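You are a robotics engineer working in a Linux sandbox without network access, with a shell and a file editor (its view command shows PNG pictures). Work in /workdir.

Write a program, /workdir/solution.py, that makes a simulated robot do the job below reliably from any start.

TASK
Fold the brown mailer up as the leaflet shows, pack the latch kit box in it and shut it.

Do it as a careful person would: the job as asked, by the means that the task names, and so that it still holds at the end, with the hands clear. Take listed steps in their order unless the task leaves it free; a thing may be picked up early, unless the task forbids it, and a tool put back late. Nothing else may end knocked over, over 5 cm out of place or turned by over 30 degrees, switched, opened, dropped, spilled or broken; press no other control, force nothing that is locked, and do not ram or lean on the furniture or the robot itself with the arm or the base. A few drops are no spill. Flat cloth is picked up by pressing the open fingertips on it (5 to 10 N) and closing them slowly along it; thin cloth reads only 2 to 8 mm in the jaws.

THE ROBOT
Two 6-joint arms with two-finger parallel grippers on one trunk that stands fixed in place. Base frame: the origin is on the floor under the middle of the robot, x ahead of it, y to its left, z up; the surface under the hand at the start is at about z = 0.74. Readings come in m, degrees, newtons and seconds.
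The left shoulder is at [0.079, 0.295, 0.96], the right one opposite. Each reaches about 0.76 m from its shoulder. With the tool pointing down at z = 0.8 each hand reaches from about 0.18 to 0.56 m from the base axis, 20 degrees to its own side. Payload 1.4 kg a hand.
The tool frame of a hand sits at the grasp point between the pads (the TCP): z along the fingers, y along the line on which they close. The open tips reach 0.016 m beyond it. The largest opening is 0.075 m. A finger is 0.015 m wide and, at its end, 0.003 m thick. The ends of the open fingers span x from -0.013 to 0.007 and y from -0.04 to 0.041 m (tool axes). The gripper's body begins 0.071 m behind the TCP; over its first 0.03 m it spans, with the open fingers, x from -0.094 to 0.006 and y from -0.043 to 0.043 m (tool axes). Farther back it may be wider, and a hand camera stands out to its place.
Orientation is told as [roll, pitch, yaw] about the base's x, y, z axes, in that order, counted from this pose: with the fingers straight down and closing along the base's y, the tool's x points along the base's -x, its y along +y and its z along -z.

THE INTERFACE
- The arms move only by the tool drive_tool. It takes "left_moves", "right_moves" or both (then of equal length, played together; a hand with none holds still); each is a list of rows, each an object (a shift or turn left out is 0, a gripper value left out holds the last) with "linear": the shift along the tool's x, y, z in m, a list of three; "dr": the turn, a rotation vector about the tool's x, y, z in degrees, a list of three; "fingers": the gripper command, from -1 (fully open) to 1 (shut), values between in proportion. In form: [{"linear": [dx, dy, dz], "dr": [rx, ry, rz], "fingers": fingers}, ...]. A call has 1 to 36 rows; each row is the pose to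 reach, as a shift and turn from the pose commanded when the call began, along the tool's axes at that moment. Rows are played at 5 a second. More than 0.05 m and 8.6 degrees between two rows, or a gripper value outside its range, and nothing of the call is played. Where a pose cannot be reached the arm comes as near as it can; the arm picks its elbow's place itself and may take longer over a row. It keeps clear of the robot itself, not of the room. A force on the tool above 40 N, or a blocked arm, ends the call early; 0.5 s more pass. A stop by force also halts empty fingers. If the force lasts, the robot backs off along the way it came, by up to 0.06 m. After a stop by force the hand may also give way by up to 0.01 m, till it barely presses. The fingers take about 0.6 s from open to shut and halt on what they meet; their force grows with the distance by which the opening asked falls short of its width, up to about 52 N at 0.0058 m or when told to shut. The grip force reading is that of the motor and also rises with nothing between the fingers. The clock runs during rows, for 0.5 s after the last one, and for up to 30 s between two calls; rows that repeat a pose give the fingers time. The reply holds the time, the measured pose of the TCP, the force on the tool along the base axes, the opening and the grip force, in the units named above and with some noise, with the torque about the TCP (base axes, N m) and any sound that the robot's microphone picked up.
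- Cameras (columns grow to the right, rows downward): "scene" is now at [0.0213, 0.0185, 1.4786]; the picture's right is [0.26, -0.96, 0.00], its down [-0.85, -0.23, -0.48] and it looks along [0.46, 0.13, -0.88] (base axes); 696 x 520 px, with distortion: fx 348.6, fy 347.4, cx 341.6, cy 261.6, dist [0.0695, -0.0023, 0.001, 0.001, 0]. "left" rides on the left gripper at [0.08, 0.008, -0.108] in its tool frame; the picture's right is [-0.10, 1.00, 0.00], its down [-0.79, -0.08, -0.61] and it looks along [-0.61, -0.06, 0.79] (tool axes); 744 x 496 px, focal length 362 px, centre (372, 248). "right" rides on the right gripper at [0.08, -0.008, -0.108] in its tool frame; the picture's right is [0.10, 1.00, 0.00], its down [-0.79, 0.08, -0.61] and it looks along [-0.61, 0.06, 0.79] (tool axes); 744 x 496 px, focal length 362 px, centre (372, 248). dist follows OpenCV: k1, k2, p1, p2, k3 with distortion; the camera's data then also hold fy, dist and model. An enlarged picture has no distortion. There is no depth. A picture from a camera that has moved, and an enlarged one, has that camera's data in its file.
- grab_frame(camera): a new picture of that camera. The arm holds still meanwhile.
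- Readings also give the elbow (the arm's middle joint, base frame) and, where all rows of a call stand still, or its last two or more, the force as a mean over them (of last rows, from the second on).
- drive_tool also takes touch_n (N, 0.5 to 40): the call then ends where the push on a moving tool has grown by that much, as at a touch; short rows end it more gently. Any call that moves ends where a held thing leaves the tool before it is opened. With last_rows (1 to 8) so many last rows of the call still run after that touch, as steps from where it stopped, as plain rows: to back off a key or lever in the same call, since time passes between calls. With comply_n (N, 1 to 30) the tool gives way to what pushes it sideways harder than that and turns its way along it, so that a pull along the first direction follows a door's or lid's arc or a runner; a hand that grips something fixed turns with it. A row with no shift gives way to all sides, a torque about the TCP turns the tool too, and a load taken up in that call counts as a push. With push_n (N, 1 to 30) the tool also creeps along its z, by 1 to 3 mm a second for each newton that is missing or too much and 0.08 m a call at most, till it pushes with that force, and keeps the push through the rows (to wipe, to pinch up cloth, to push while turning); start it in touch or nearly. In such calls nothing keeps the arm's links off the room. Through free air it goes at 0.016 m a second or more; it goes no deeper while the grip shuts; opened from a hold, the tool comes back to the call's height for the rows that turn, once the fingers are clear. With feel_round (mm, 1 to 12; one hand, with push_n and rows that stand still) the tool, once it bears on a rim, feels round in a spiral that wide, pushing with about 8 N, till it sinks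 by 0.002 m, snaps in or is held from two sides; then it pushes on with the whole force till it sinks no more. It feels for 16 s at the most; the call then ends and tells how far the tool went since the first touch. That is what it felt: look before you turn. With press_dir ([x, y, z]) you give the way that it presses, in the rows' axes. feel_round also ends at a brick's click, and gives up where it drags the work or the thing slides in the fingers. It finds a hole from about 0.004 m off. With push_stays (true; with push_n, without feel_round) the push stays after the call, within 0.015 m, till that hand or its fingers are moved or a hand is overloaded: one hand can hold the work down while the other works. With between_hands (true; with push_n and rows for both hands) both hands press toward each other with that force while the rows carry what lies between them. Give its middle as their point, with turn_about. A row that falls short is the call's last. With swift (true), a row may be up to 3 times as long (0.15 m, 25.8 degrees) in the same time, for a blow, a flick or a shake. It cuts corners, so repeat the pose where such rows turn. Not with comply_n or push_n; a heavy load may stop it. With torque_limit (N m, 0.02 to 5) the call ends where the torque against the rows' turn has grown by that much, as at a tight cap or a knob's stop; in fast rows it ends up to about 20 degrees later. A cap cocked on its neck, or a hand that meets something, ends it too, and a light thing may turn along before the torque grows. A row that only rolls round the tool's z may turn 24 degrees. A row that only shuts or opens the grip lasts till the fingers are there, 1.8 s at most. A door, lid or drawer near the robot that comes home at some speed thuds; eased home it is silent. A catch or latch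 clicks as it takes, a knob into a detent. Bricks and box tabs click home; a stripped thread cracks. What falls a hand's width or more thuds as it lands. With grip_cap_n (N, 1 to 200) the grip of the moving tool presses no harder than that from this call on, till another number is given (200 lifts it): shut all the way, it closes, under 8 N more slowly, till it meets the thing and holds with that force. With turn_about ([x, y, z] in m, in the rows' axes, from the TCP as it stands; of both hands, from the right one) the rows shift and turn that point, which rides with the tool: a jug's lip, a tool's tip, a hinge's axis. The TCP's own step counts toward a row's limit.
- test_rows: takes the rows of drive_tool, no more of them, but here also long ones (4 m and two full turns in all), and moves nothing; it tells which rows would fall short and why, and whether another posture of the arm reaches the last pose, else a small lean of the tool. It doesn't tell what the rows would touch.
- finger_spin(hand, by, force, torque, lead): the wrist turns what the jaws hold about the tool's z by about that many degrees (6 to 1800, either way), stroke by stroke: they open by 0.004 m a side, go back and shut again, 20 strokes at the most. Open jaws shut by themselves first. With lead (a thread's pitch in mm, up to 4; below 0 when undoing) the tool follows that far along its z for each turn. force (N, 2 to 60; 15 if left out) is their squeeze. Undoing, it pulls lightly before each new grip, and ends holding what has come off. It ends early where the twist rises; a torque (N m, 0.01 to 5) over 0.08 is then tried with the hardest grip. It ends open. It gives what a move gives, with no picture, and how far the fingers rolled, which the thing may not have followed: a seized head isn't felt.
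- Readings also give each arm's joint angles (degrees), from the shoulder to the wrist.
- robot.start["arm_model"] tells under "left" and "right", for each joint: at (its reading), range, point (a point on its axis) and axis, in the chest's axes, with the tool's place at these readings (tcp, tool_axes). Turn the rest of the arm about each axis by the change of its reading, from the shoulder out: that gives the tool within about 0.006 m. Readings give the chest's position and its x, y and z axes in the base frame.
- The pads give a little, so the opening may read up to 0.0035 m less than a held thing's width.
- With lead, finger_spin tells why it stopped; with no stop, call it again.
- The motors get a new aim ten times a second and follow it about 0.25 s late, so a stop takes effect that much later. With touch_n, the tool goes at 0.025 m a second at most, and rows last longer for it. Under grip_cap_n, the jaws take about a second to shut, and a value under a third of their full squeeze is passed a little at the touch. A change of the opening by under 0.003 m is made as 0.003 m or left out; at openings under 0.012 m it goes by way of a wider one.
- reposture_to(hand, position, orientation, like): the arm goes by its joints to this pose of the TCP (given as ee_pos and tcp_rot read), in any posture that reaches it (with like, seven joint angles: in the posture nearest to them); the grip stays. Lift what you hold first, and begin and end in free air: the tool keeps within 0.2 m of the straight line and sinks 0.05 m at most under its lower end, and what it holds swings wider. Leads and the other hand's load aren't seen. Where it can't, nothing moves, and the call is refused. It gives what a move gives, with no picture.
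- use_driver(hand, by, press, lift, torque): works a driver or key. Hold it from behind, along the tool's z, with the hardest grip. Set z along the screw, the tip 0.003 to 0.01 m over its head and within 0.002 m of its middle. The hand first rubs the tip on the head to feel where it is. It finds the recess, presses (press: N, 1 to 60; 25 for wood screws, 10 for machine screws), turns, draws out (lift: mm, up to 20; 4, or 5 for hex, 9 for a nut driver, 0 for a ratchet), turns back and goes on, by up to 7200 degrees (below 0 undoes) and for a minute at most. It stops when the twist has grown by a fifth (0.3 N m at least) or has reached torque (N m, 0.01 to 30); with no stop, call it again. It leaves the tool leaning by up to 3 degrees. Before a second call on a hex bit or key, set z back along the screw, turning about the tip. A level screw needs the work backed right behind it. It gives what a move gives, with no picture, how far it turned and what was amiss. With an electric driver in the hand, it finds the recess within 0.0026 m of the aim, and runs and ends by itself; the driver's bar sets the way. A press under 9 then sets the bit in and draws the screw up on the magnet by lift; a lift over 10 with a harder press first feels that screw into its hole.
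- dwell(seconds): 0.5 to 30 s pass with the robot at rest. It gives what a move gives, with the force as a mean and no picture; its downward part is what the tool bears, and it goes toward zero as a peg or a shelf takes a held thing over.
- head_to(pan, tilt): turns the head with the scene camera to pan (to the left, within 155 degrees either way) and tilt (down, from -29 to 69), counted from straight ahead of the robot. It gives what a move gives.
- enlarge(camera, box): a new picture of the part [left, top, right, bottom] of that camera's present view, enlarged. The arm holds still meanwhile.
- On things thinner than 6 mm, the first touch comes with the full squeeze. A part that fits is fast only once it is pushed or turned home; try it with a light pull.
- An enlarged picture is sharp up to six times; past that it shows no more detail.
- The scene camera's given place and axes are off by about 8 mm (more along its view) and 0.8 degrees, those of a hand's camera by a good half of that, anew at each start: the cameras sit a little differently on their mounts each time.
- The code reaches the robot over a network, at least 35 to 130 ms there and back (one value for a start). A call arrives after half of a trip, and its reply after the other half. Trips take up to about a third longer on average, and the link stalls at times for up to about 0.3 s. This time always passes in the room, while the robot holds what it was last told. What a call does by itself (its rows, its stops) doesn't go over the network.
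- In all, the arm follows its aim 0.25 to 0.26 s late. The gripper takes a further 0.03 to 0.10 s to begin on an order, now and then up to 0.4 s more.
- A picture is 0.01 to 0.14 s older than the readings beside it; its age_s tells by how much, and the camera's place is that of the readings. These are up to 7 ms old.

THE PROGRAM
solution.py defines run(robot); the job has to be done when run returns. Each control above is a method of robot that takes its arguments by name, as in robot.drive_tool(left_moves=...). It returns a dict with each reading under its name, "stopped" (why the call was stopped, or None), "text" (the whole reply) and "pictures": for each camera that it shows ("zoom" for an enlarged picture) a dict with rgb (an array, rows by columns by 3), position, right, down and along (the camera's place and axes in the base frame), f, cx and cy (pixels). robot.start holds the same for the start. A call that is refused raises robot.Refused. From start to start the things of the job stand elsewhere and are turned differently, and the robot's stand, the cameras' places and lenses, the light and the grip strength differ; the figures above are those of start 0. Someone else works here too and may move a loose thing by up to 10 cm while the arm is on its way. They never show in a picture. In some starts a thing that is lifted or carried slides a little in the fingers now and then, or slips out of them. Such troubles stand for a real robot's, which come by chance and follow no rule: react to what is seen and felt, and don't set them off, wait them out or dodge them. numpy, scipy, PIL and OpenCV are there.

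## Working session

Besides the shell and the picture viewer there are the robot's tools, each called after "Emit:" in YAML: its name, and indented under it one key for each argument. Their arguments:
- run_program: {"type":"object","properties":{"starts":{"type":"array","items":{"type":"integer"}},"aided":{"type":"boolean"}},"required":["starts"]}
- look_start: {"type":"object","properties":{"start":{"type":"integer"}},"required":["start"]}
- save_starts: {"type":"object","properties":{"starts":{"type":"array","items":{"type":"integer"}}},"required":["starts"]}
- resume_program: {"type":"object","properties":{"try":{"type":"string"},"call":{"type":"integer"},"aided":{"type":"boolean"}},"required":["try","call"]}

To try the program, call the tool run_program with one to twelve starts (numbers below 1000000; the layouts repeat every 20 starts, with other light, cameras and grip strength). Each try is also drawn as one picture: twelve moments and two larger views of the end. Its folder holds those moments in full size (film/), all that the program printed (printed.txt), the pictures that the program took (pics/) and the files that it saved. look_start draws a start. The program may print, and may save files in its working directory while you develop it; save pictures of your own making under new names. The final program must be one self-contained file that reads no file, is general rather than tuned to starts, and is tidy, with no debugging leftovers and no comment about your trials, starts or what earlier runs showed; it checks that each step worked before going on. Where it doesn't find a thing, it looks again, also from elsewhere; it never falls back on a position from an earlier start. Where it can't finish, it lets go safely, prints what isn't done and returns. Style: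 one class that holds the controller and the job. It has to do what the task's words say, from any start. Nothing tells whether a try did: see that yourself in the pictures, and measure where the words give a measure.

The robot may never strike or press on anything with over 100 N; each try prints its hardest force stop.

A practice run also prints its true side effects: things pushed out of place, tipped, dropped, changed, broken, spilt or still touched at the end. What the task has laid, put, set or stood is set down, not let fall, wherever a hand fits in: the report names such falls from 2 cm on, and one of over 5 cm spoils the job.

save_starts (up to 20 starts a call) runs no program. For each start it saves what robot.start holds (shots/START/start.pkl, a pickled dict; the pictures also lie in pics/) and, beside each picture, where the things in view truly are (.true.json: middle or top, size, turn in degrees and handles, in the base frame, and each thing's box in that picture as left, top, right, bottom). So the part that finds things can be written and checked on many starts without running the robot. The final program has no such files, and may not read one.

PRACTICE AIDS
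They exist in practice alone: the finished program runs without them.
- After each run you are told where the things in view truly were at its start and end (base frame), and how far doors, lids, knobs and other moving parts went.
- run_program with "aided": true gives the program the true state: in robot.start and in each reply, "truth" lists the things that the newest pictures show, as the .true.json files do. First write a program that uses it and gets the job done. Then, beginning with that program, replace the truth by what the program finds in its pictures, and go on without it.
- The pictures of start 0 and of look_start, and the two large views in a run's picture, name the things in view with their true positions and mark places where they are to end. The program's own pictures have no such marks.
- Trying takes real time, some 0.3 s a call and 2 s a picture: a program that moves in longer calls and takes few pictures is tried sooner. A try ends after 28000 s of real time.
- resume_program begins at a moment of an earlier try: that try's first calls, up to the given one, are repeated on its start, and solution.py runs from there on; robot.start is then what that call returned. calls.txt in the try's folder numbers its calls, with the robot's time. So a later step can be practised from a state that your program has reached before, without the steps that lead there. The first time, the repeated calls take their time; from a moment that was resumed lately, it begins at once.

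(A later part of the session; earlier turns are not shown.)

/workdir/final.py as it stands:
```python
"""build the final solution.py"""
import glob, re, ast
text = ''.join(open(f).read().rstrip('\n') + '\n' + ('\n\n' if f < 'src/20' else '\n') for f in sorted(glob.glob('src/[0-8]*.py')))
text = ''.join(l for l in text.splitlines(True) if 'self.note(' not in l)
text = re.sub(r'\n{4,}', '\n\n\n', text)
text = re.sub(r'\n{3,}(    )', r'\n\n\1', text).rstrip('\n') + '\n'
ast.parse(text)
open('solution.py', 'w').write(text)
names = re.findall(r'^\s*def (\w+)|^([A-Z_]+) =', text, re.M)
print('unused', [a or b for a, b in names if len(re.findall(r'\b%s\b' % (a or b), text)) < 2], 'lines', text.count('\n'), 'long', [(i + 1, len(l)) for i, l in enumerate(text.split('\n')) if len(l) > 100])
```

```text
truly, at the end (base frame, m): brown mailer middle [0.414, -0.001, 0.741], turned -91.0 degrees; brown mailer inside top [0.418, -0.001, 0.743], turned -91.0 degrees; brown mailer right wall top middle [0.412, -0.091, 0.805], turned to 88.2 degrees (shut 90.0, open 0.0); brown mailer left wall top middle [0.416, 0.089, 0.805], turned to 89.2 degrees (shut 90.0, open 0.0); brown mailer right front ear middle [0.379, -0.091, 0.772], turned to 89.5 degrees (shut 90.0, open 0.0); brown mailer left front ear middle [0.383, 0.09, 0.772], turned to 89.5 degrees (shut 90.0, open 0.0); brown mailer right outer wall middle [0.412, -0.095, 0.773], turned to 89.6 degrees (shut 90.0, open 0.0); brown mailer left outer wall middle [0.416, 0.092, 0.773], turned to 89.6 degrees (shut 90.0, open 0.0); brown mailer right inner wall middle [0.412, -0.087, 0.774], turned to 91.1 degrees (shut 90.0, open 0.0); brown mailer left inner wall middle [0.416, 0.085, 0.774], turned to 90.2 degrees (shut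 90.0, open 0.0); brown mailer right lid wing middle [0.413, -0.083, 0.779], turned to 89.7 degrees (shut 90.0, open 0.0); brown mailer left lid wing middle [0.417, 0.081, 0.779], turned to 89.1 degrees (shut 90.0, open 0.0); brown mailer right back ear middle [0.445, -0.092, 0.771], turned to 89.5 degrees (shut 90.0, open 0.0)
truly, parts that move: brown mailer front wall turns from 90 (shut) to 0 (open) degrees: 0 at the start, 0 to 143.5 on the way, 89.4 at the end; brown mailer left front ear turns from 90 (shut) to 0 (open) degrees: -0 at the start, -19.8 to 146.1 on the way, 89.5 at the end; brown mailer left outer wall turns from 90 (shut) to 0 (open) degrees: -0 at the start, -0.3 to 90.5 on the way, 89.6 at the end; brown mailer left wall top turns from 90 (shut) to 0 (open) degrees: 0 at the start, 0 to 91.1 on the way, 89.2 at the end; brown mailer right front ear turns from 90 (shut) to 0 (open) degrees: -0 at the start, -19.8 to 142.7 on the way, 89.5 at the end; brown mailer left inner wall turns from 90 (shut) to 0 (open) degrees: 0 at the start, -0.1 to 110.5 on the way, 90.2 at the end; brown mailer back wall turns from 90 (shut) to 0 (open) degrees: -0 at the start, -0.2 to 119.8 on the way, 90.8 at the end; brown mailer left back ear turns from 90 (shut) to 0 (open) degrees: 0 at the start, -5.2 to 140 on the way, 89.5 at the end
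An attempt to pack the kit box was cut short: the kit box was missed
The mailer is folded, packed and shut.

start 30: the program ran to its end; ended at 925 s after 466 calls; force stops 0; side effects: none; picture: runs/090_start30/film.png
truly, at the start (base frame, m): brown mailer middle [0.302, 0.144, 0.741], turned -108.0 degrees; latch kit box middle [0.464, -0.164, 0.754], turned -104.0 degrees; brown mailer inside top [0.306, 0.143, 0.743], turned -108.0 degrees; brown mailer right inner wall middle [0.243, -0.041, 0.741], turned to 0.0 degrees (shut 90.0, open 0.0); brown mailer right wall top middle [0.253, -0.008, 0.741], turned to 0.0 degrees (shut 90.0, open 0.0); brown mailer right outer wall middle [0.264, 0.025, 0.741], turned to -0.0 degrees (shut 90.0, open 0.0); brown mailer right back ear middle [0.352, 0.006, 0.741], turned to 0.0 degrees (shut 90.0, open 0.0); brown mailer right front ear middle [0.182, 0.061, 0.741], turned to -0.0 degrees (shut 90.0, open 0.0); brown mailer right lid wing middle [0.441, -0.012, 0.741], turned to 0.0 degrees (shut 90.0, open 0.0); brown mailer front wall middle [0.217, 0.171, 0.741], turned to 0.0 degrees (shut 90.0, open 0.0); brown mailer back wall middle [0.389, 0.116, 0.741], turned to -0.0 degrees (shut 90.0, open 0.0); brown mailer left outer wall middle [0.341, 0.263, 0.741], turned to -0.0 degrees (shut 90.0, open 0.0); brown mailer left front ear middle [0.253, 0.282, 0.741], turned to -0.0 degrees (shut 90.0, open 0.0); brown mailer left back ear middle [0.423, 0.227, 0.741], turned to 0.0 degrees (shut 90.0, open 0.0); brown mailer left wall top middle [0.351, 0.296, 0.741], turned to 0.0 degrees (shut 90.0, open 0.0); brown mailer lid middle [0.473, 0.089, 0.741], turned to -0.0 degrees (shut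 90.0, open 0.0)
truly, at the end (base frame, m): brown mailer middle [0.409, 0.007, 0.741], turned -90.0 degrees; brown mailer inside top [0.413, 0.007, 0.743], turned -90.0 degrees; brown mailer right wall top middle [0.409, -0.084, 0.805], turned to 90.1 degrees (shut 90.0, open 0.0); brown mailer left wall top middle [0.409, 0.097, 0.805], turned to 89.1 degrees (shut 90.0, open 0.0); brown mailer left front ear middle [0.376, 0.097, 0.772], turned to 89.5 degrees (shut 90.0, open 0.0); brown mailer right front ear middle [0.376, -0.084, 0.772], turned to 89.5 degrees (shut 90.0, open 0.0); brown mailer right outer wall middle [0.409, -0.087, 0.773], turned to 89.6 degrees (shut 90.0, open 0.0); brown mailer left outer wall middle [0.409, 0.1, 0.773], turned to 89.6 degrees (shut 90.0, open 0.0); brown mailer right inner wall middle [0.409, -0.08, 0.773], turned to 89.2 degrees (shut 90.0, open 0.0); brown mailer left inner wall middle [0.409, 0.093, 0.774], turned to 90.2 degrees (shut 90.0, open 0.0); brown mailer right lid wing middle [0.41, -0.076, 0.779], turned to 89.0 degrees (shut 90.0, open 0.0); brown mailer left lid wing middle [0.41, 0.089, 0.779], turned to 89.1 degrees (shut 90.0, open 0.0); brown mailer right back ear middle [0.441, -0.083, 0.771], turned to 89.5 degrees (shut 90.0, open 0.0)
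truly, parts that move: brown mailer right inner wall turns from 90 (shut) to 0 (open) degrees: 0 at the start, 0 to 99 on the way, 89.2 at the end; brown mailer right wall top turns from 90 (shut) to 0 (open) degrees: 0 at the start, -0.9 to 98.7 on the way, 90.1 at the end; brown mailer right outer wall turns from 90 (shut) to 0 (open) degrees: -0 at the start, -0 to 90.4 on the way, 89.6 at the end; brown mailer right back ear turns from 90 (shut) to 0 (open) degrees: 0 at the start, -5.2 to 142.9 on the way, 89.5 at the end; brown mailer right front ear turns from 90 (shut) to 0 (open) degrees: -0 at the start, -14.8 to 147.1 on the way, 89.5 at the end; brown mailer right lid wing turns from 90 (shut) to 0 (open) degrees: 0 at the start, -8.5 to 145.5 on the way, 89 at the end; brown mailer front wall turns from 90 (shut) to 0 (open) degrees: 0 at the start, 0 to 142 on the way, 89.4 at the end; brown mailer back wall turns from 90 (shut) to 0 (open) degrees: -0 at the start, -0.1 to 109 on the way, 91 at the end
The mailer is folded, packed and shut.

start 31: the program ran to its end; ended at 918 s after 460 calls; force stops 0; side effects: none; picture: runs/090_start31/film.png
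truly, at the start (base frame, m): brown mailer middle [0.313, 0.13, 0.741], turned -78.0 degrees; latch kit box middle [0.434, -0.168, 0.754], turned 79.0 degrees; brown mailer inside top [0.317, 0.131, 0.743], turned -78.0 degrees; brown mailer left back ear middle [0.376, 0.262, 0.741], turned to 0.0 degrees (shut 90.0, open 0.0); brown mailer left outer wall middle [0.287, 0.252, 0.741], turned to -0.0 degrees (shut 90.0, open 0.0); brown mailer back wall middle [0.402, 0.149, 0.741], turned to -0.0 degrees (shut 90.0, open 0.0); brown mailer left wall top middle [0.28, 0.286, 0.741], turned to 0.0 degrees (shut 90.0, open 0.0); brown mailer left inner wall middle [0.273, 0.32, 0.741], turned to 0.0 degrees (shut 90.0, open 0.0); brown mailer left front ear middle [0.202, 0.225, 0.741], turned to -0.0 degrees (shut 90.0, open 0.0); brown mailer left lid wing middle [0.467, 0.27, 0.741], turned to 0.0 degrees (shut 90.0, open 0.0); brown mailer front wall middle [0.225, 0.111, 0.741], turned to 0.0 degrees (shut 90.0, open 0.0); brown mailer lid middle [0.488, 0.167, 0.741], turned to -0.0 degrees (shut 90.0, open 0.0); brown mailer right back ear middle [0.424, 0.035, 0.741], turned to 0.0 degrees (shut 90.0, open 0.0); brown mailer right outer wall middle [0.339, 0.008, 0.741], turned to -0.0 degrees (shut 90.0, open 0.0); brown mailer right lid wing middle [0.511, 0.064, 0.741], turned to 0.0 degrees (shut 90.0, open 0.0); brown mailer right front ear middle [0.25, -0.002, 0.741], turned to -0.0 degrees (shut 90.0, open 0.0)
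truly, at the end (base frame, m): brown mailer middle [0.413, -0.001, 0.741], turned -91.0 degrees; brown mailer inside top [0.417, -0.001, 0.743], turned -91.0 degrees; brown mailer right wall top middle [0.412, -0.092, 0.805], turned to 90.4 degrees (shut 90.0, open 0.0); brown mailer right front ear middle [0.379, -0.091, 0.772], turned to 89.5 degrees (shut 90.0, open 0.0); brown mailer right outer wall middle [0.412, -0.095, 0.773], turned to 89.6 degrees (shut 90.0, open 0.0); brown mailer left wall top middle [0.414, 0.089, 0.804], turned to 90.7 degrees (shut 90.0, open 0.0); brown mailer left front ear middle [0.381, 0.089, 0.772], turned to 89.5 degrees (shut 90.0, open 0.0); ice chest middle [0.467, -0.78, 0.828], turned -90.0 degrees; brown mailer right inner wall middle [0.412, -0.088, 0.773], turned to 88.9 degrees (shut 90.0, open 0.0); brown mailer right lid wing middle [0.413, -0.084, 0.779], turned to 89.4 degrees (shut 90.0, open 0.0); brown mailer left outer wall middle [0.414, 0.092, 0.773], turned to 89.6 degrees (shut 90.0, open 0.0); brown mailer left inner wall middle [0.414, 0.085, 0.773], turned to 88.6 degrees (shut 90.0, open 0.0); brown mailer right back ear middle [0.445, -0.092, 0.771], turned to 89.5 degrees (shut 90.0, open 0.0); brown mailer left lid wing middle [0.415, 0.081, 0.779], turned to 89.0 degrees (shut 90.0, open 0.0)
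truly, parts that move: brown mailer left back ear turns from 90 (shut) to 0 (open) degrees: 0 at the start, -5.1 to 142.7 on the way, 89.5 at the end; brown mailer left outer wall turns from 90 (shut) to 0 (open) degrees: -0 at the start, -0.9 to 90.5 on the way, 89.6 at the end; brown mailer back wall turns from 90 (shut) to 0 (open) degrees: -0 at the start, -0.1 to 120.3 on the way, 91.1 at the end; brown mailer left wall top turns from 90 (shut) to 0 (open) degrees: 0 at the start, 0 to 93.4 on the way, 90.7 at the end; brown mailer left inner wall turns from 90 (shut) to 0 (open) degrees: 0 at the start, -0.1 to 109.8 on the way, 88.6 at the end; brown mailer left front ear turns from 90 (shut) to 0 (open) degrees: -0 at the start, -21.1 to 144.8 on the way, 89.5 at the end; brown mailer left lid wing turns from 90 (shut) to 0 (open) degrees: 0 at the start, 0 to 138.1 on the way, 89 at the end; brown mailer front wall turns from 90 (shut) to 0 (open) degrees: 0 at the start, 0 to 144 on the way, 89.2 at the end
The mailer is folded, packed and shut.

start 32: the program ran to its end; ended at 922 s after 469 calls; force stops 0; side effects: none; picture: runs/090_start32/film.png
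truly, at the start (base frame, m): brown mailer middle [0.387, 0.031, 0.741], turned -98.0 degrees; latch kit box middle [0.384, -0.291, 0.754], turned -95.0 degrees; brown mailer inside top [0.391, 0.03, 0.743], turned -98.0 degrees; brown mailer right inner wall middle [0.358, -0.161, 0.741], turned to 0.0 degrees (shut 90.0, open 0.0); brown mailer right wall top middle [0.363, -0.127, 0.741], turned to 0.0 degrees (shut 90.0, open 0.0); brown mailer right outer wall middle [0.369, -0.093, 0.741], turned to -0.0 degrees (shut 90.0, open 0.0); brown mailer right front ear middle [0.282, -0.071, 0.741], turned to -0.0 degrees (shut 90.0, open 0.0); brown mailer right back ear middle [0.458, -0.097, 0.741], turned to 0.0 degrees (shut 90.0, open 0.0); brown mailer right lid wing middle [0.55, -0.1, 0.741], turned to 0.0 degrees (shut 90.0, open 0.0); brown mailer front wall middle [0.298, 0.044, 0.741], turned to 0.0 degrees (shut 90.0, open 0.0); brown mailer back wall middle [0.477, 0.017, 0.741], turned to -0.0 degrees (shut 90.0, open 0.0); brown mailer left inner wall middle [0.416, 0.223, 0.741], turned to 0.0 degrees (shut 90.0, open 0.0); brown mailer lid middle [0.564, 0.004, 0.741], turned to -0.0 degrees (shut 90.0, open 0.0); brown mailer left wall top middle [0.411, 0.189, 0.741], turned to 0.0 degrees (shut 90.0, open 0.0); brown mailer left front ear middle [0.316, 0.159, 0.741], turned to -0.0 degrees (shut 90.0, open 0.0); brown mailer left outer wall middle [0.405, 0.154, 0.741], turned to -0.0 degrees (shut 90.0, open 0.0)
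truly, at the end (base frame, m): brown mailer middle [0.429, 0.002, 0.741], turned -91.0 degrees; brown mailer inside top [0.433, 0.002, 0.743], turned -91.0 degrees; brown mailer left wall top middle [0.43, 0.093, 0.805], turned to 89.7 degrees (shut 90.0, open 0.0); brown mailer left front ear middle [0.397, 0.093, 0.772], turned to 89.5 degrees (shut 90.0, open 0.0); brown mailer right wall top middle [0.428, -0.088, 0.805], turned to 89.3 degrees (shut 90.0, open 0.0); brown mailer right front ear middle [0.395, -0.087, 0.772], turned to 89.5 degrees (shut 90.0, open 0.0); brown mailer left outer wall middle [0.43, 0.096, 0.773], turned to 89.6 degrees (shut 90.0, open 0.0); brown mailer right outer wall middle [0.428, -0.091, 0.773], turned to 89.6 degrees (shut 90.0, open 0.0); brown mailer left inner wall middle [0.43, 0.089, 0.774], turned to 89.6 degrees (shut 90.0, open 0.0); brown mailer left lid wing middle [0.431, 0.085, 0.779], turned to 89.1 degrees (shut 90.0, open 0.0); brown mailer right inner wall middle [0.428, -0.084, 0.774], turned to 90.1 degrees (shut 90.0, open 0.0); brown mailer right lid wing middle [0.429, -0.079, 0.779], turned to 91.5 degrees (shut 90.0, open 0.0)
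truly, parts that move: brown mailer right inner wall turns from 90 (shut) to 0 (open) degrees: 0 at the start, -0.1 to 111.1 on the way, 90.1 at the end; brown mailer right wall top turns from 90 (shut) to 0 (open) degrees: 0 at the start, -0.9 to 98.2 on the way, 89.3 at the end; brown mailer right outer wall turns from 90 (shut) to 0 (open) degrees: -0 at the start, -0 to 90.4 on the way, 89.6 at the end; brown mailer right front ear turns from 90 (shut) to 0 (open) degrees: -0 at the start, -15 to 141.3 on the way, 89.5 at the end; brown mailer right back ear turns from 90 (shut) to 0 (open) degrees: 0 at the start, -6.2 to 149.8 on the way, 89.5 at the end; brown mailer right lid wing turns from 90 (shut) to 0 (open) degrees: 0 at the start, -7 to 153.2 on the way, 91.5 at the end; brown mailer front wall turns from 90 (shut) to 0 (open) degrees: 0 at the start, 0 to 142.1 on the way, 89.4 at the end; brown mailer back wall turns from 90 (shut) to 0 (open) degrees: -0 at the start, -0.2 to 110.3 on the way, 90.8 at the end
The mailer is folded, packed and shut.

start 33: the program ran to its end; ended at 973 s after 488 calls; force stops 0; side effects: none; picture: runs/090_start33/film.png
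truly, at the start (base frame, m): brown mailer middle [0.364, 0.087, 0.741], turned -69.0 degrees; latch kit box middle [0.332, -0.242, 0.754], turned 89.0 degrees; brown mailer inside top [0.368, 0.088, 0.743], turned -69.0 degrees; brown mailer right inner wall middle [0.435, -0.094, 0.741], turned to 0.0 degrees (shut 90.0, open 0.0); brown mailer right front ear middle [0.323, -0.054, 0.741], turned to -0.0 degrees (shut 90.0, open 0.0); brown mailer right wall top middle [0.422, -0.062, 0.741], turned to 0.0 degrees (shut 90.0, open 0.0); brown mailer right outer wall middle [0.41, -0.03, 0.741], turned to -0.0 degrees (shut 90.0, open 0.0); brown mailer front wall middle [0.28, 0.054, 0.741], turned to 0.0 degrees (shut 90.0, open 0.0); brown mailer left outer wall middle [0.319, 0.203, 0.741], turned to -0.0 degrees (shut 90.0, open 0.0); brown mailer left front ear middle [0.239, 0.163, 0.741], turned to -0.0 degrees (shut 90.0, open 0.0); brown mailer left wall top middle [0.306, 0.236, 0.741], turned to 0.0 degrees (shut 90.0, open 0.0); brown mailer back wall middle [0.449, 0.12, 0.741], turned to -0.0 degrees (shut 90.0, open 0.0); brown mailer left back ear middle [0.405, 0.227, 0.741], turned to 0.0 degrees (shut 90.0, open 0.0); brown mailer left inner wall middle [0.294, 0.268, 0.741], turned to 0.0 degrees (shut 90.0, open 0.0); brown mailer right back ear middle [0.489, 0.011, 0.741], turned to 0.0 degrees (shut 90.0, open 0.0); brown mailer lid middle [0.532, 0.152, 0.741], turned to -0.0 degrees (shut 90.0, open 0.0)
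truly, at the end (base frame, m): brown mailer middle [0.33, -0.027, 0.741], turned -91.0 degrees; brown mailer inside top [0.334, -0.027, 0.743], turned -91.0 degrees; brown mailer right wall top middle [0.328, -0.117, 0.805], turned to 87.2 degrees (shut 90.0, open 0.0); brown mailer right front ear middle [0.295, -0.117, 0.772], turned to 89.5 degrees (shut 90.0, open 0.0); brown mailer right outer wall middle [0.328, -0.121, 0.773], turned to 89.6 degrees (shut 90.0, open 0.0); brown mailer right inner wall middle [0.328, -0.114, 0.774], turned to 92.2 degrees (shut 90.0, open 0.0); brown mailer right lid wing middle [0.329, -0.11, 0.779], turned to 89.2 degrees (shut 90.0, open 0.0); brown mailer right back ear middle [0.36, -0.118, 0.771], turned to 89.5 degrees (shut 90.0, open 0.0); brown mailer left wall top middle [0.332, 0.063, 0.804], turned to 92.4 degrees (shut 90.0, open 0.0); brown mailer left front ear middle [0.299, 0.064, 0.772], turned to 89.5 degrees (shut 90.0, open 0.0); brown mailer left outer wall middle [0.332, 0.066, 0.773], turned to 89.6 degrees (shut 90.0, open 0.0); brown mailer left inner wall middle [0.332, 0.059, 0.773], turned to 87.0 degrees (shut 90.0, open 0.0); brown mailer left lid wing middle [0.333, 0.055, 0.779], turned to 89.0 degrees (shut 90.0, open 0.0); brown mailer left back ear middle [0.364, 0.062, 0.771], turned to 89.5 degrees (shut 90.0, open 0.0)
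truly, parts that move: brown mailer right inner wall turns from 90 (shut) to 0 (open) degrees: 0 at the start, -0.1 to 110.4 on the way, 92.2 at the end; brown mailer right front ear turns from 90 (shut) to 0 (open) degrees: -0 at the start, -19.8 to 143.7 on the way, 89.5 at the end; brown mailer right wall top turns from 90 (shut) to 0 (open) degrees: 0 at the start, -1 to 98.3 on the way, 87.2 at the end; brown mailer right outer wall turns from 90 (shut) to 0 (open) degrees: -0 at the start, -0.1 to 90.4 on the way, 89.6 at the end; brown mailer front wall turns from 90 (shut) to 0 (open) degrees: 0 at the start, 0 to 143.5 on the way, 89.4 at the end; brown mailer left outer wall turns from 90 (shut) to 0 (open) degrees: -0 at the start, -0.5 to 90.6 on the way, 89.6 at the end; brown mailer left front ear turns from 90 (shut) to 0 (open) degrees: -0 at the start, -19.8 to 151.4 on the way, 89.5 at the end; brown mailer left wall top turns from 90 (shut) to 0 (open) degrees: 0 at the start, 0 to 92.9 on the way, 92.4 at the end
An attempt to shut the lid was cut short: the card does not give way
The mailer is folded, packed and shut.

start 34: the program ran to its end; ended at 957 s after 484 calls; force stops 1, the hardest at 40 N; side effects: none; picture: runs/090_start34/film.png
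truly, at the start (base frame, m): brown mailer middle [0.351, 0.176, 0.741], turned -109.0 degrees; latch kit box middle [0.418, -0.141, 0.754], turned 0.0 degrees; brown mailer inside top [0.354, 0.175, 0.743], turned -109.0 degrees; brown mailer left outer wall middle [0.392, 0.294, 0.741], turned to -0.0 degrees (shut 90.0, open 0.0); brown mailer left front ear middle [0.305, 0.315, 0.741], turned to -0.0 degrees (shut 90.0, open 0.0); brown mailer left wall top middle [0.403, 0.327, 0.741], turned to 0.0 degrees (shut 90.0, open 0.0); brown mailer left inner wall middle [0.415, 0.359, 0.741], turned to 0.0 degrees (shut 90.0, open 0.0); brown mailer front wall middle [0.265, 0.206, 0.741], turned to 0.0 degrees (shut 90.0, open 0.0); brown mailer left back ear middle [0.473, 0.256, 0.741], turned to 0.0 degrees (shut 90.0, open 0.0); brown mailer back wall middle [0.436, 0.146, 0.741], turned to -0.0 degrees (shut 90.0, open 0.0); brown mailer left lid wing middle [0.555, 0.216, 0.741], turned to 0.0 degrees (shut 90.0, open 0.0); brown mailer right front ear middle [0.228, 0.096, 0.741], turned to -0.0 degrees (shut 90.0, open 0.0); brown mailer right outer wall middle [0.309, 0.058, 0.741], turned to -0.0 degrees (shut 90.0, open 0.0); brown mailer lid middle [0.52, 0.117, 0.741], turned to -0.0 degrees (shut 90.0, open 0.0); brown mailer right back ear middle [0.396, 0.037, 0.741], turned to 0.0 degrees (shut 90.0, open 0.0); brown mailer right wall top middle [0.298, 0.025, 0.741], turned to 0.0 degrees (shut 90.0, open 0.0)
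truly, at the end (base frame, m): brown mailer middle [0.403, -0.001, 0.741], turned -90.0 degrees; brown mailer inside top [0.407, -0.001, 0.743], turned -90.0 degrees; brown mailer right wall top middle [0.402, -0.092, 0.805], turned to 89.6 degrees (shut 90.0, open 0.0); brown mailer right front ear middle [0.369, -0.091, 0.772], turned to 89.5 degrees (shut 90.0, open 0.0); brown mailer left wall top middle [0.403, 0.089, 0.805], turned to 89.8 degrees (shut 90.0, open 0.0); brown mailer left front ear middle [0.37, 0.089, 0.772], turned to 89.5 degrees (shut 90.0, open 0.0); brown mailer right outer wall middle [0.402, -0.095, 0.773], turned to 89.6 degrees (shut 90.0, open 0.0); brown mailer left outer wall middle [0.403, 0.092, 0.773], turned to 89.6 degrees (shut 90.0, open 0.0); brown mailer right inner wall middle [0.402, -0.088, 0.774], turned to 89.8 degrees (shut 90.0, open 0.0); brown mailer right lid wing middle [0.403, -0.084, 0.779], turned to 89.1 degrees (shut 90.0, open 0.0); ice chest middle [0.467, -0.78, 0.828], turned -90.0 degrees; brown mailer left inner wall middle [0.403, 0.085, 0.774], turned to 89.6 degrees (shut 90.0, open 0.0); brown mailer left lid wing middle [0.404, 0.081, 0.779], turned to 89.0 degrees (shut 90.0, open 0.0); brown mailer right back ear middle [0.434, -0.092, 0.771], turned to 89.5 degrees (shut 90.0, open 0.0)
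truly, parts that move: brown mailer left outer wall turns from 90 (shut) to 0 (open) degrees: -0 at the start, -0.5 to 90.8 on the way, 89.6 at the end; brown mailer left front ear turns from 90 (shut) to 0 (open) degrees: -0 at the start, -16 to 148.9 on the way, 89.5 at the end; brown mailer left wall top turns from 90 (shut) to 0 (open) degrees: 0 at the start, 0 to 90.9 on the way, 89.8 at the end; brown mailer left inner wall turns from 90 (shut) to 0 (open) degrees: 0 at the start, -0.1 to 100.6 on the way, 89.6 at the end; brown mailer front wall turns from 90 (shut) to 0 (open) degrees: 0 at the start, 0 to 142.2 on the way, 89.2 at the end; brown mailer left back ear turns from 90 (shut) to 0 (open) degrees: 0 at the start, -5.8 to 139.9 on the way, 89.5 at the end; brown mailer back wall turns from 90 (shut) to 0 (open) degrees: -0 at the start, -0.1 to 109.3 on the way, 91.2 at the end; brown mailer left lid wing turns from 90 (shut) to 0 (open) degrees: 0 at the start, 0 to 142.5 on the way, 89 at the end
An attempt to raise the front wall was cut short: stopped in row 8 (right hand): the force on the tool passed its limit at 40 N (the readings are from after the stop); the commanded pose is now the measured one
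The mailer is folded, packed and shut.

start 35: the program ran to its end; ended at 902 s after 458 calls; force stops 0; side effects: none; picture: runs/090_start35/film.png
truly, at the start (base frame, m): brown mailer middle [0.348, 0.159, 0.741], turned -112.0 degrees; latch kit box middle [0.458, -0.195, 0.754], turned 18.0 degrees; brown mailer inside top [0.352, 0.157, 0.743], turned -112.0 degrees; brown mailer right inner wall middle [0.275, -0.021, 0.741], turned to 0.0 degrees (shut 90.0, open 0.0); brown mailer left front ear middle [0.31, 0.3, 0.741], turned to -0.0 degrees (shut 90.0, open 0.0); brown mailer right wall top middle [0.288, 0.011, 0.741], turned to 0.0 degrees (shut 90.0, open 0.0); brown mailer front wall middle [0.265, 0.193, 0.741], turned to 0.0 degrees (shut 90.0, open 0.0); brown mailer left outer wall middle [0.396, 0.274, 0.741], turned to -0.0 degrees (shut 90.0, open 0.0); brown mailer right outer wall middle [0.301, 0.043, 0.741], turned to -0.0 degrees (shut 90.0, open 0.0); brown mailer left wall top middle [0.409, 0.307, 0.741], turned to 0.0 degrees (shut 90.0, open 0.0); brown mailer right back ear middle [0.387, 0.017, 0.741], turned to 0.0 degrees (shut 90.0, open 0.0); brown mailer left inner wall middle [0.422, 0.338, 0.741], turned to 0.0 degrees (shut 90.0, open 0.0); brown mailer right front ear middle [0.222, 0.085, 0.741], turned to -0.0 degrees (shut 90.0, open 0.0); brown mailer left back ear middle [0.475, 0.232, 0.741], turned to 0.0 degrees (shut 90.0, open 0.0); brown mailer back wall middle [0.432, 0.124, 0.741], turned to -0.0 degrees (shut 90.0, open 0.0); brown mailer right lid wing middle [0.475, -0.007, 0.741], turned to 0.0 degrees (shut 90.0, open 0.0)
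truly, at the end (base frame, m): brown mailer middle [0.418, -0.003, 0.741], turned -91.0 degrees; brown mailer inside top [0.422, -0.003, 0.743], turned -91.0 degrees; brown mailer left wall top middle [0.419, 0.087, 0.805], turned to 88.7 degrees (shut 90.0, open 0.0); brown mailer right wall top middle [0.417, -0.093, 0.804], turned to 91.0 degrees (shut 90.0, open 0.0); brown mailer right front ear middle [0.384, -0.093, 0.772], turned to 89.5 degrees (shut 90.0, open 0.0); brown mailer left front ear middle [0.386, 0.087, 0.772], turned to 89.5 degrees (shut 90.0, open 0.0); ice chest middle [0.467, -0.78, 0.828], turned -90.0 degrees; brown mailer left outer wall middle [0.419, 0.09, 0.773], turned to 89.6 degrees (shut 90.0, open 0.0); brown mailer right outer wall middle [0.417, -0.097, 0.773], turned to 89.6 degrees (shut 90.0, open 0.0); brown mailer left inner wall middle [0.419, 0.083, 0.774], turned to 90.6 degrees (shut 90.0, open 0.0); brown mailer right inner wall middle [0.417, -0.09, 0.773], turned to 88.3 degrees (shut 90.0, open 0.0); brown mailer left lid wing middle [0.42, 0.079, 0.779], turned to 89.1 degrees (shut 90.0, open 0.0); brown mailer right lid wing middle [0.418, -0.086, 0.779], turned to 89.0 degrees (shut 90.0, open 0.0); brown mailer left back ear middle [0.451, 0.087, 0.771], turned to 89.5 degrees (shut 90.0, open 0.0); brown mailer right back ear middle [0.449, -0.094, 0.771], turned to 89.5 degrees (shut 90.0, open 0.0)
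truly, parts that move: brown mailer right inner wall turns from 90 (shut) to 0 (open) degrees: 0 at the start, 0 to 110 on the way, 88.3 at the end; brown mailer left front ear turns from 90 (shut) to 0 (open) degrees: -0 at the start, -12.4 to 141.8 on the way, 89.5 at the end; brown mailer right wall top turns from 90 (shut) to 0 (open) degrees: 0 at the start, -0.9 to 98.6 on the way, 91 at the end; brown mailer front wall turns from 90 (shut) to 0 (open) degrees: 0 at the start, 0 to 140.8 on the way, 89.4 at the end; brown mailer left outer wall turns from 90 (shut) to 0 (open) degrees: -0 at the start, -0.2 to 91.1 on the way, 89.6 at the end; brown mailer right outer wall turns from 90 (shut) to 0 (open) degrees: -0 at the start, -0.1 to 90.4 on the way, 89.6 at the end; brown mailer left wall top turns from 90 (shut) to 0 (open) degrees: 0 at the start, 0 to 91.5 on the way, 88.7 at the end; brown mailer right back ear turns from 90 (shut) to 0 (open) degrees: 0 at the start, -4.2 to 144.4 on the way, 89.5 at the end
The mailer is folded, packed and shut.
```

```bash
cd /workdir; mkdir -p old/v90; cp -r src solution.py old/v90/; ls runs/090_start33 runs/090_start33/film; ls runs/090_start33/pics | tail -12; python3 -c "
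from PIL import Image
print(Image.open('runs/090_start33/film.png').size)"
```

```text
runs/090_start33:
calls.txt
film
film.png
pics
printed.txt
solution.py

runs/090_start33/film:
00_0s.png
01_32s.png
02_67s.png
03_111s.png
04_155s.png
05_221s.png
06_312s.png
07_436s.png
08_607s.png
09_712s.png
10_842s.png
11_973s.png
492_zoom.json
492_zoom.png
514_zoom.json
514_zoom.png
515_zoom.json
515_zoom.png
516_zoom.json
516_zoom.png
534_zoom.json
534_zoom.png
543_zoom.json
543_zoom.png
(1280, 1000)
```

View /workdir/runs/090_start33/film.png

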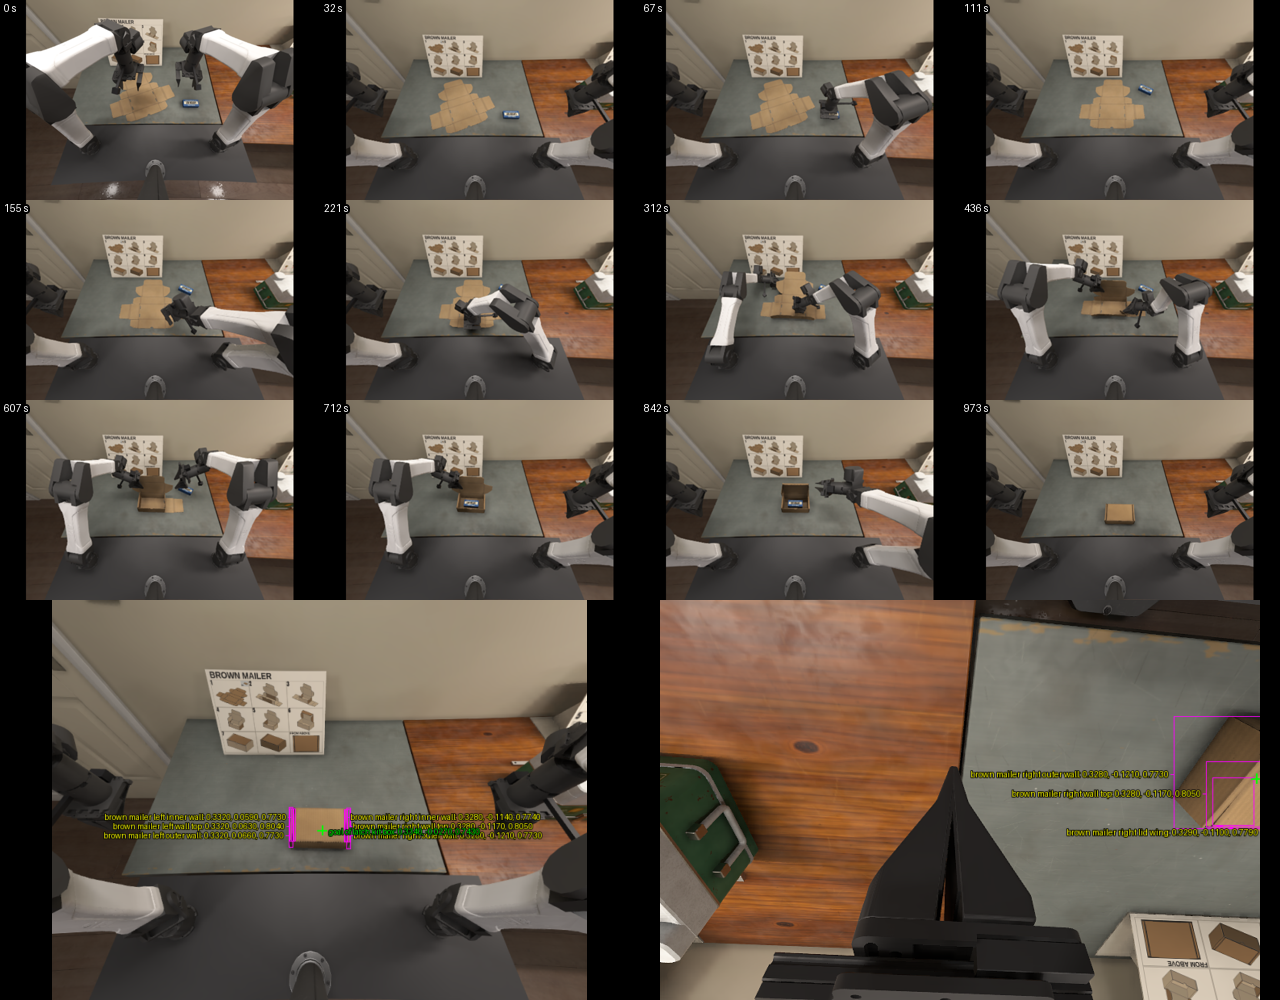

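```bash
cd /workdir; cat > ends.py <<'E'
"""sheet of the last zooms of a run: ends.py RUN [k from end]"""
import sys, glob, cv2, numpy as np
run = sys.argv[1]; k = int(sys.argv[2]) if len(sys.argv) > 2 else 1
tiles = []
for d in sorted(glob.glob(f'runs/{run}_start*'), key=lambda d: int(d.split('start')[1])):
    f = sorted(glob.glob(d + '/pics/*_zoom.png'))[-k]
    im = cv2.imread(f); h, w = im.shape[:2]
    im = cv2.resize(im, (400, 300), interpolation=cv2.INTER_AREA)
    cv2.putText(im, d.split('start')[1], (5, 22), 0, 0.7, (0, 255, 255), 2); tiles.append(im)
while len(tiles) % 4: tiles.append(np.zeros_like(tiles[0]))
cv2.imwrite(f'v/e{k}.png', np.vstack([np.hstack(tiles[i:i + 4]) for i in range(0, len(tiles), 4)]))
E
python3 ends.py 090 1; python3 ends.py 090 2
```

```text
(no output)
```

View /workdir/v/e1.png

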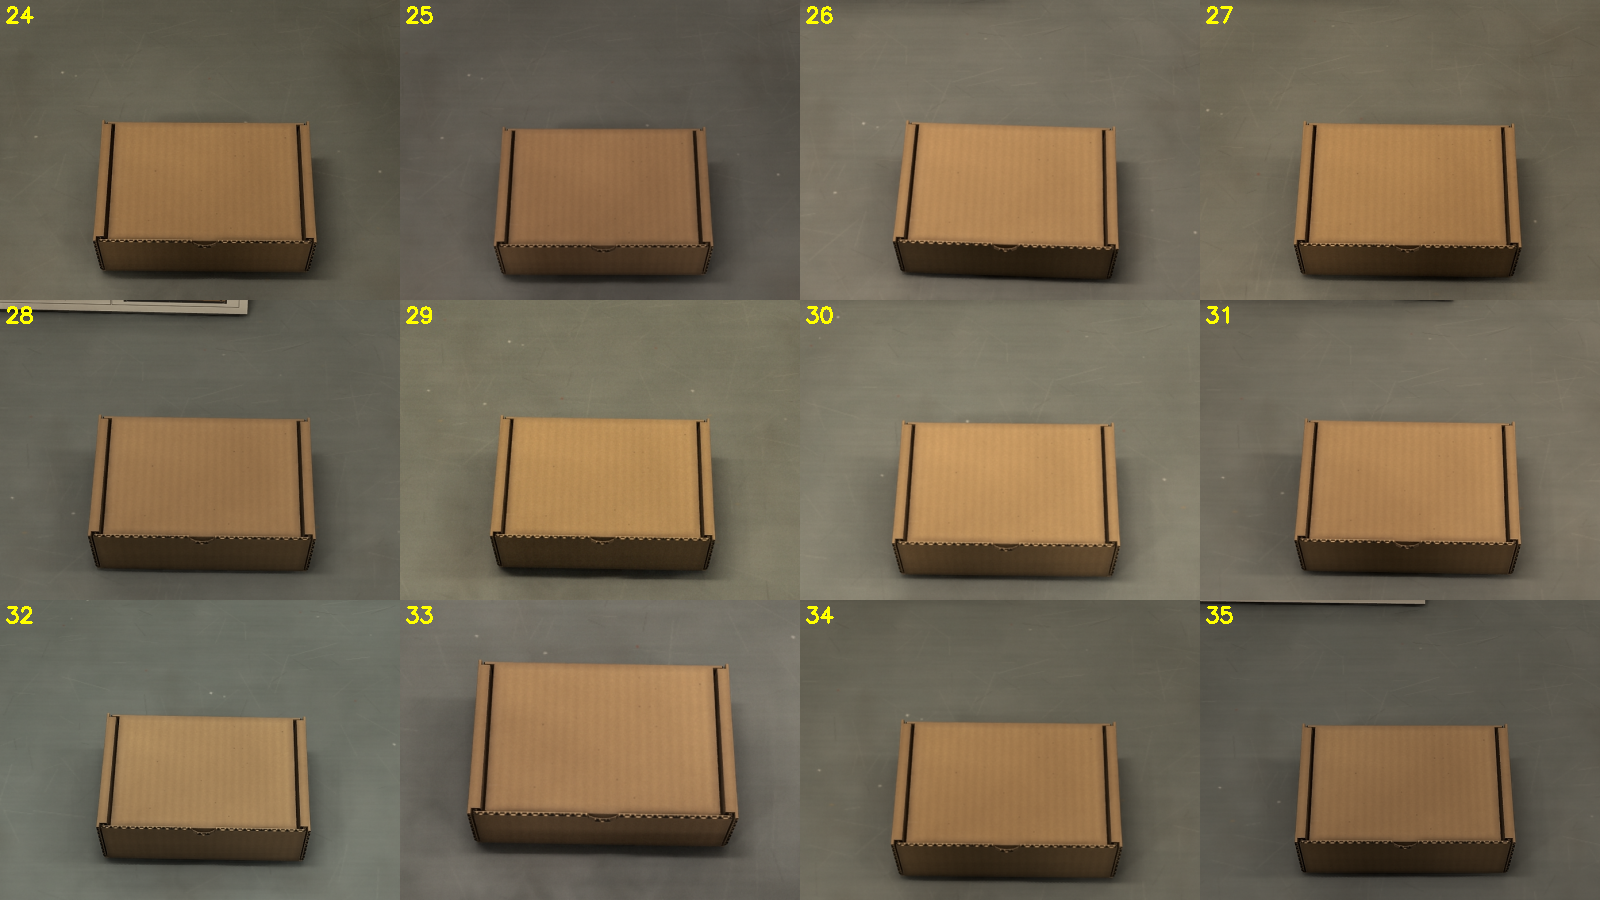

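View /workdir/v/e2.png

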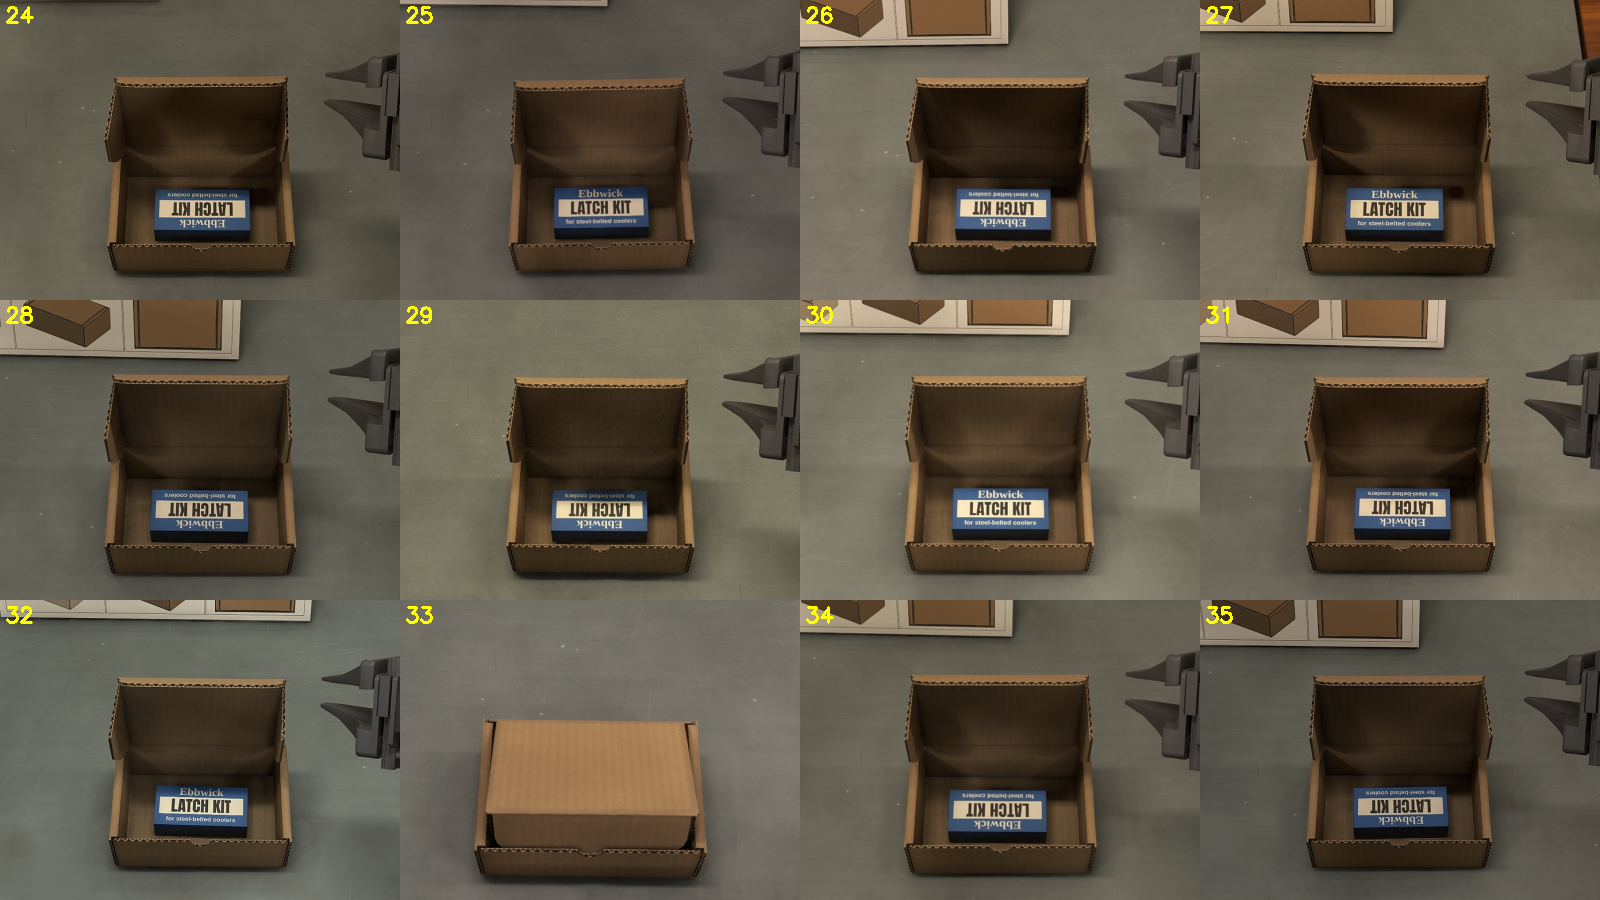

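```bash
cd /workdir; tail -32 runs/090_start33/calls.txt | cut -c1-200; python3 - <<'E'
import cv2, numpy as np, glob
fs=[f'runs/090_start33/pics/{n}_zoom.png' for n in (492,514,515,516)]
cv2.imwrite('v/a.png', np.hstack([cv2.resize(cv2.imread(f),(400,300),interpolation=cv2.INTER_AREA) for f in fs]))
E
```

```text
457 872.1 s drive_tool
458 873.5 s drive_tool
459 877.5 s drive_tool
460 878.2 s reposture_to
461 878.3 s enlarge
462 884.7 s enlarge
463 884.9 s enlarge
464 898.5 s drive_tool
465 900.4 s drive_tool
466 901.7 s drive_tool
467 903.1 s drive_tool
468 904.1 s drive_tool
469 905.6 s drive_tool
470 907.0 s drive_tool
471 908.4 s drive_tool
472 910.3 s drive_tool
473 911.8 s drive_tool
474 913.4 s drive_tool
475 914.7 s drive_tool
476 930.3 s dwell
477 933.1 s drive_tool
478 934.8 s drive_tool
479 938.6 s drive_tool
480 938.6 s enlarge
481 944.3 s drive_tool
482 947.3 s drive_tool
483 949.0 s drive_tool
484 964.6 s dwell
485 967.4 s drive_tool
486 969.1 s drive_tool
487 972.9 s drive_tool
488 973.0 s enlarge
```

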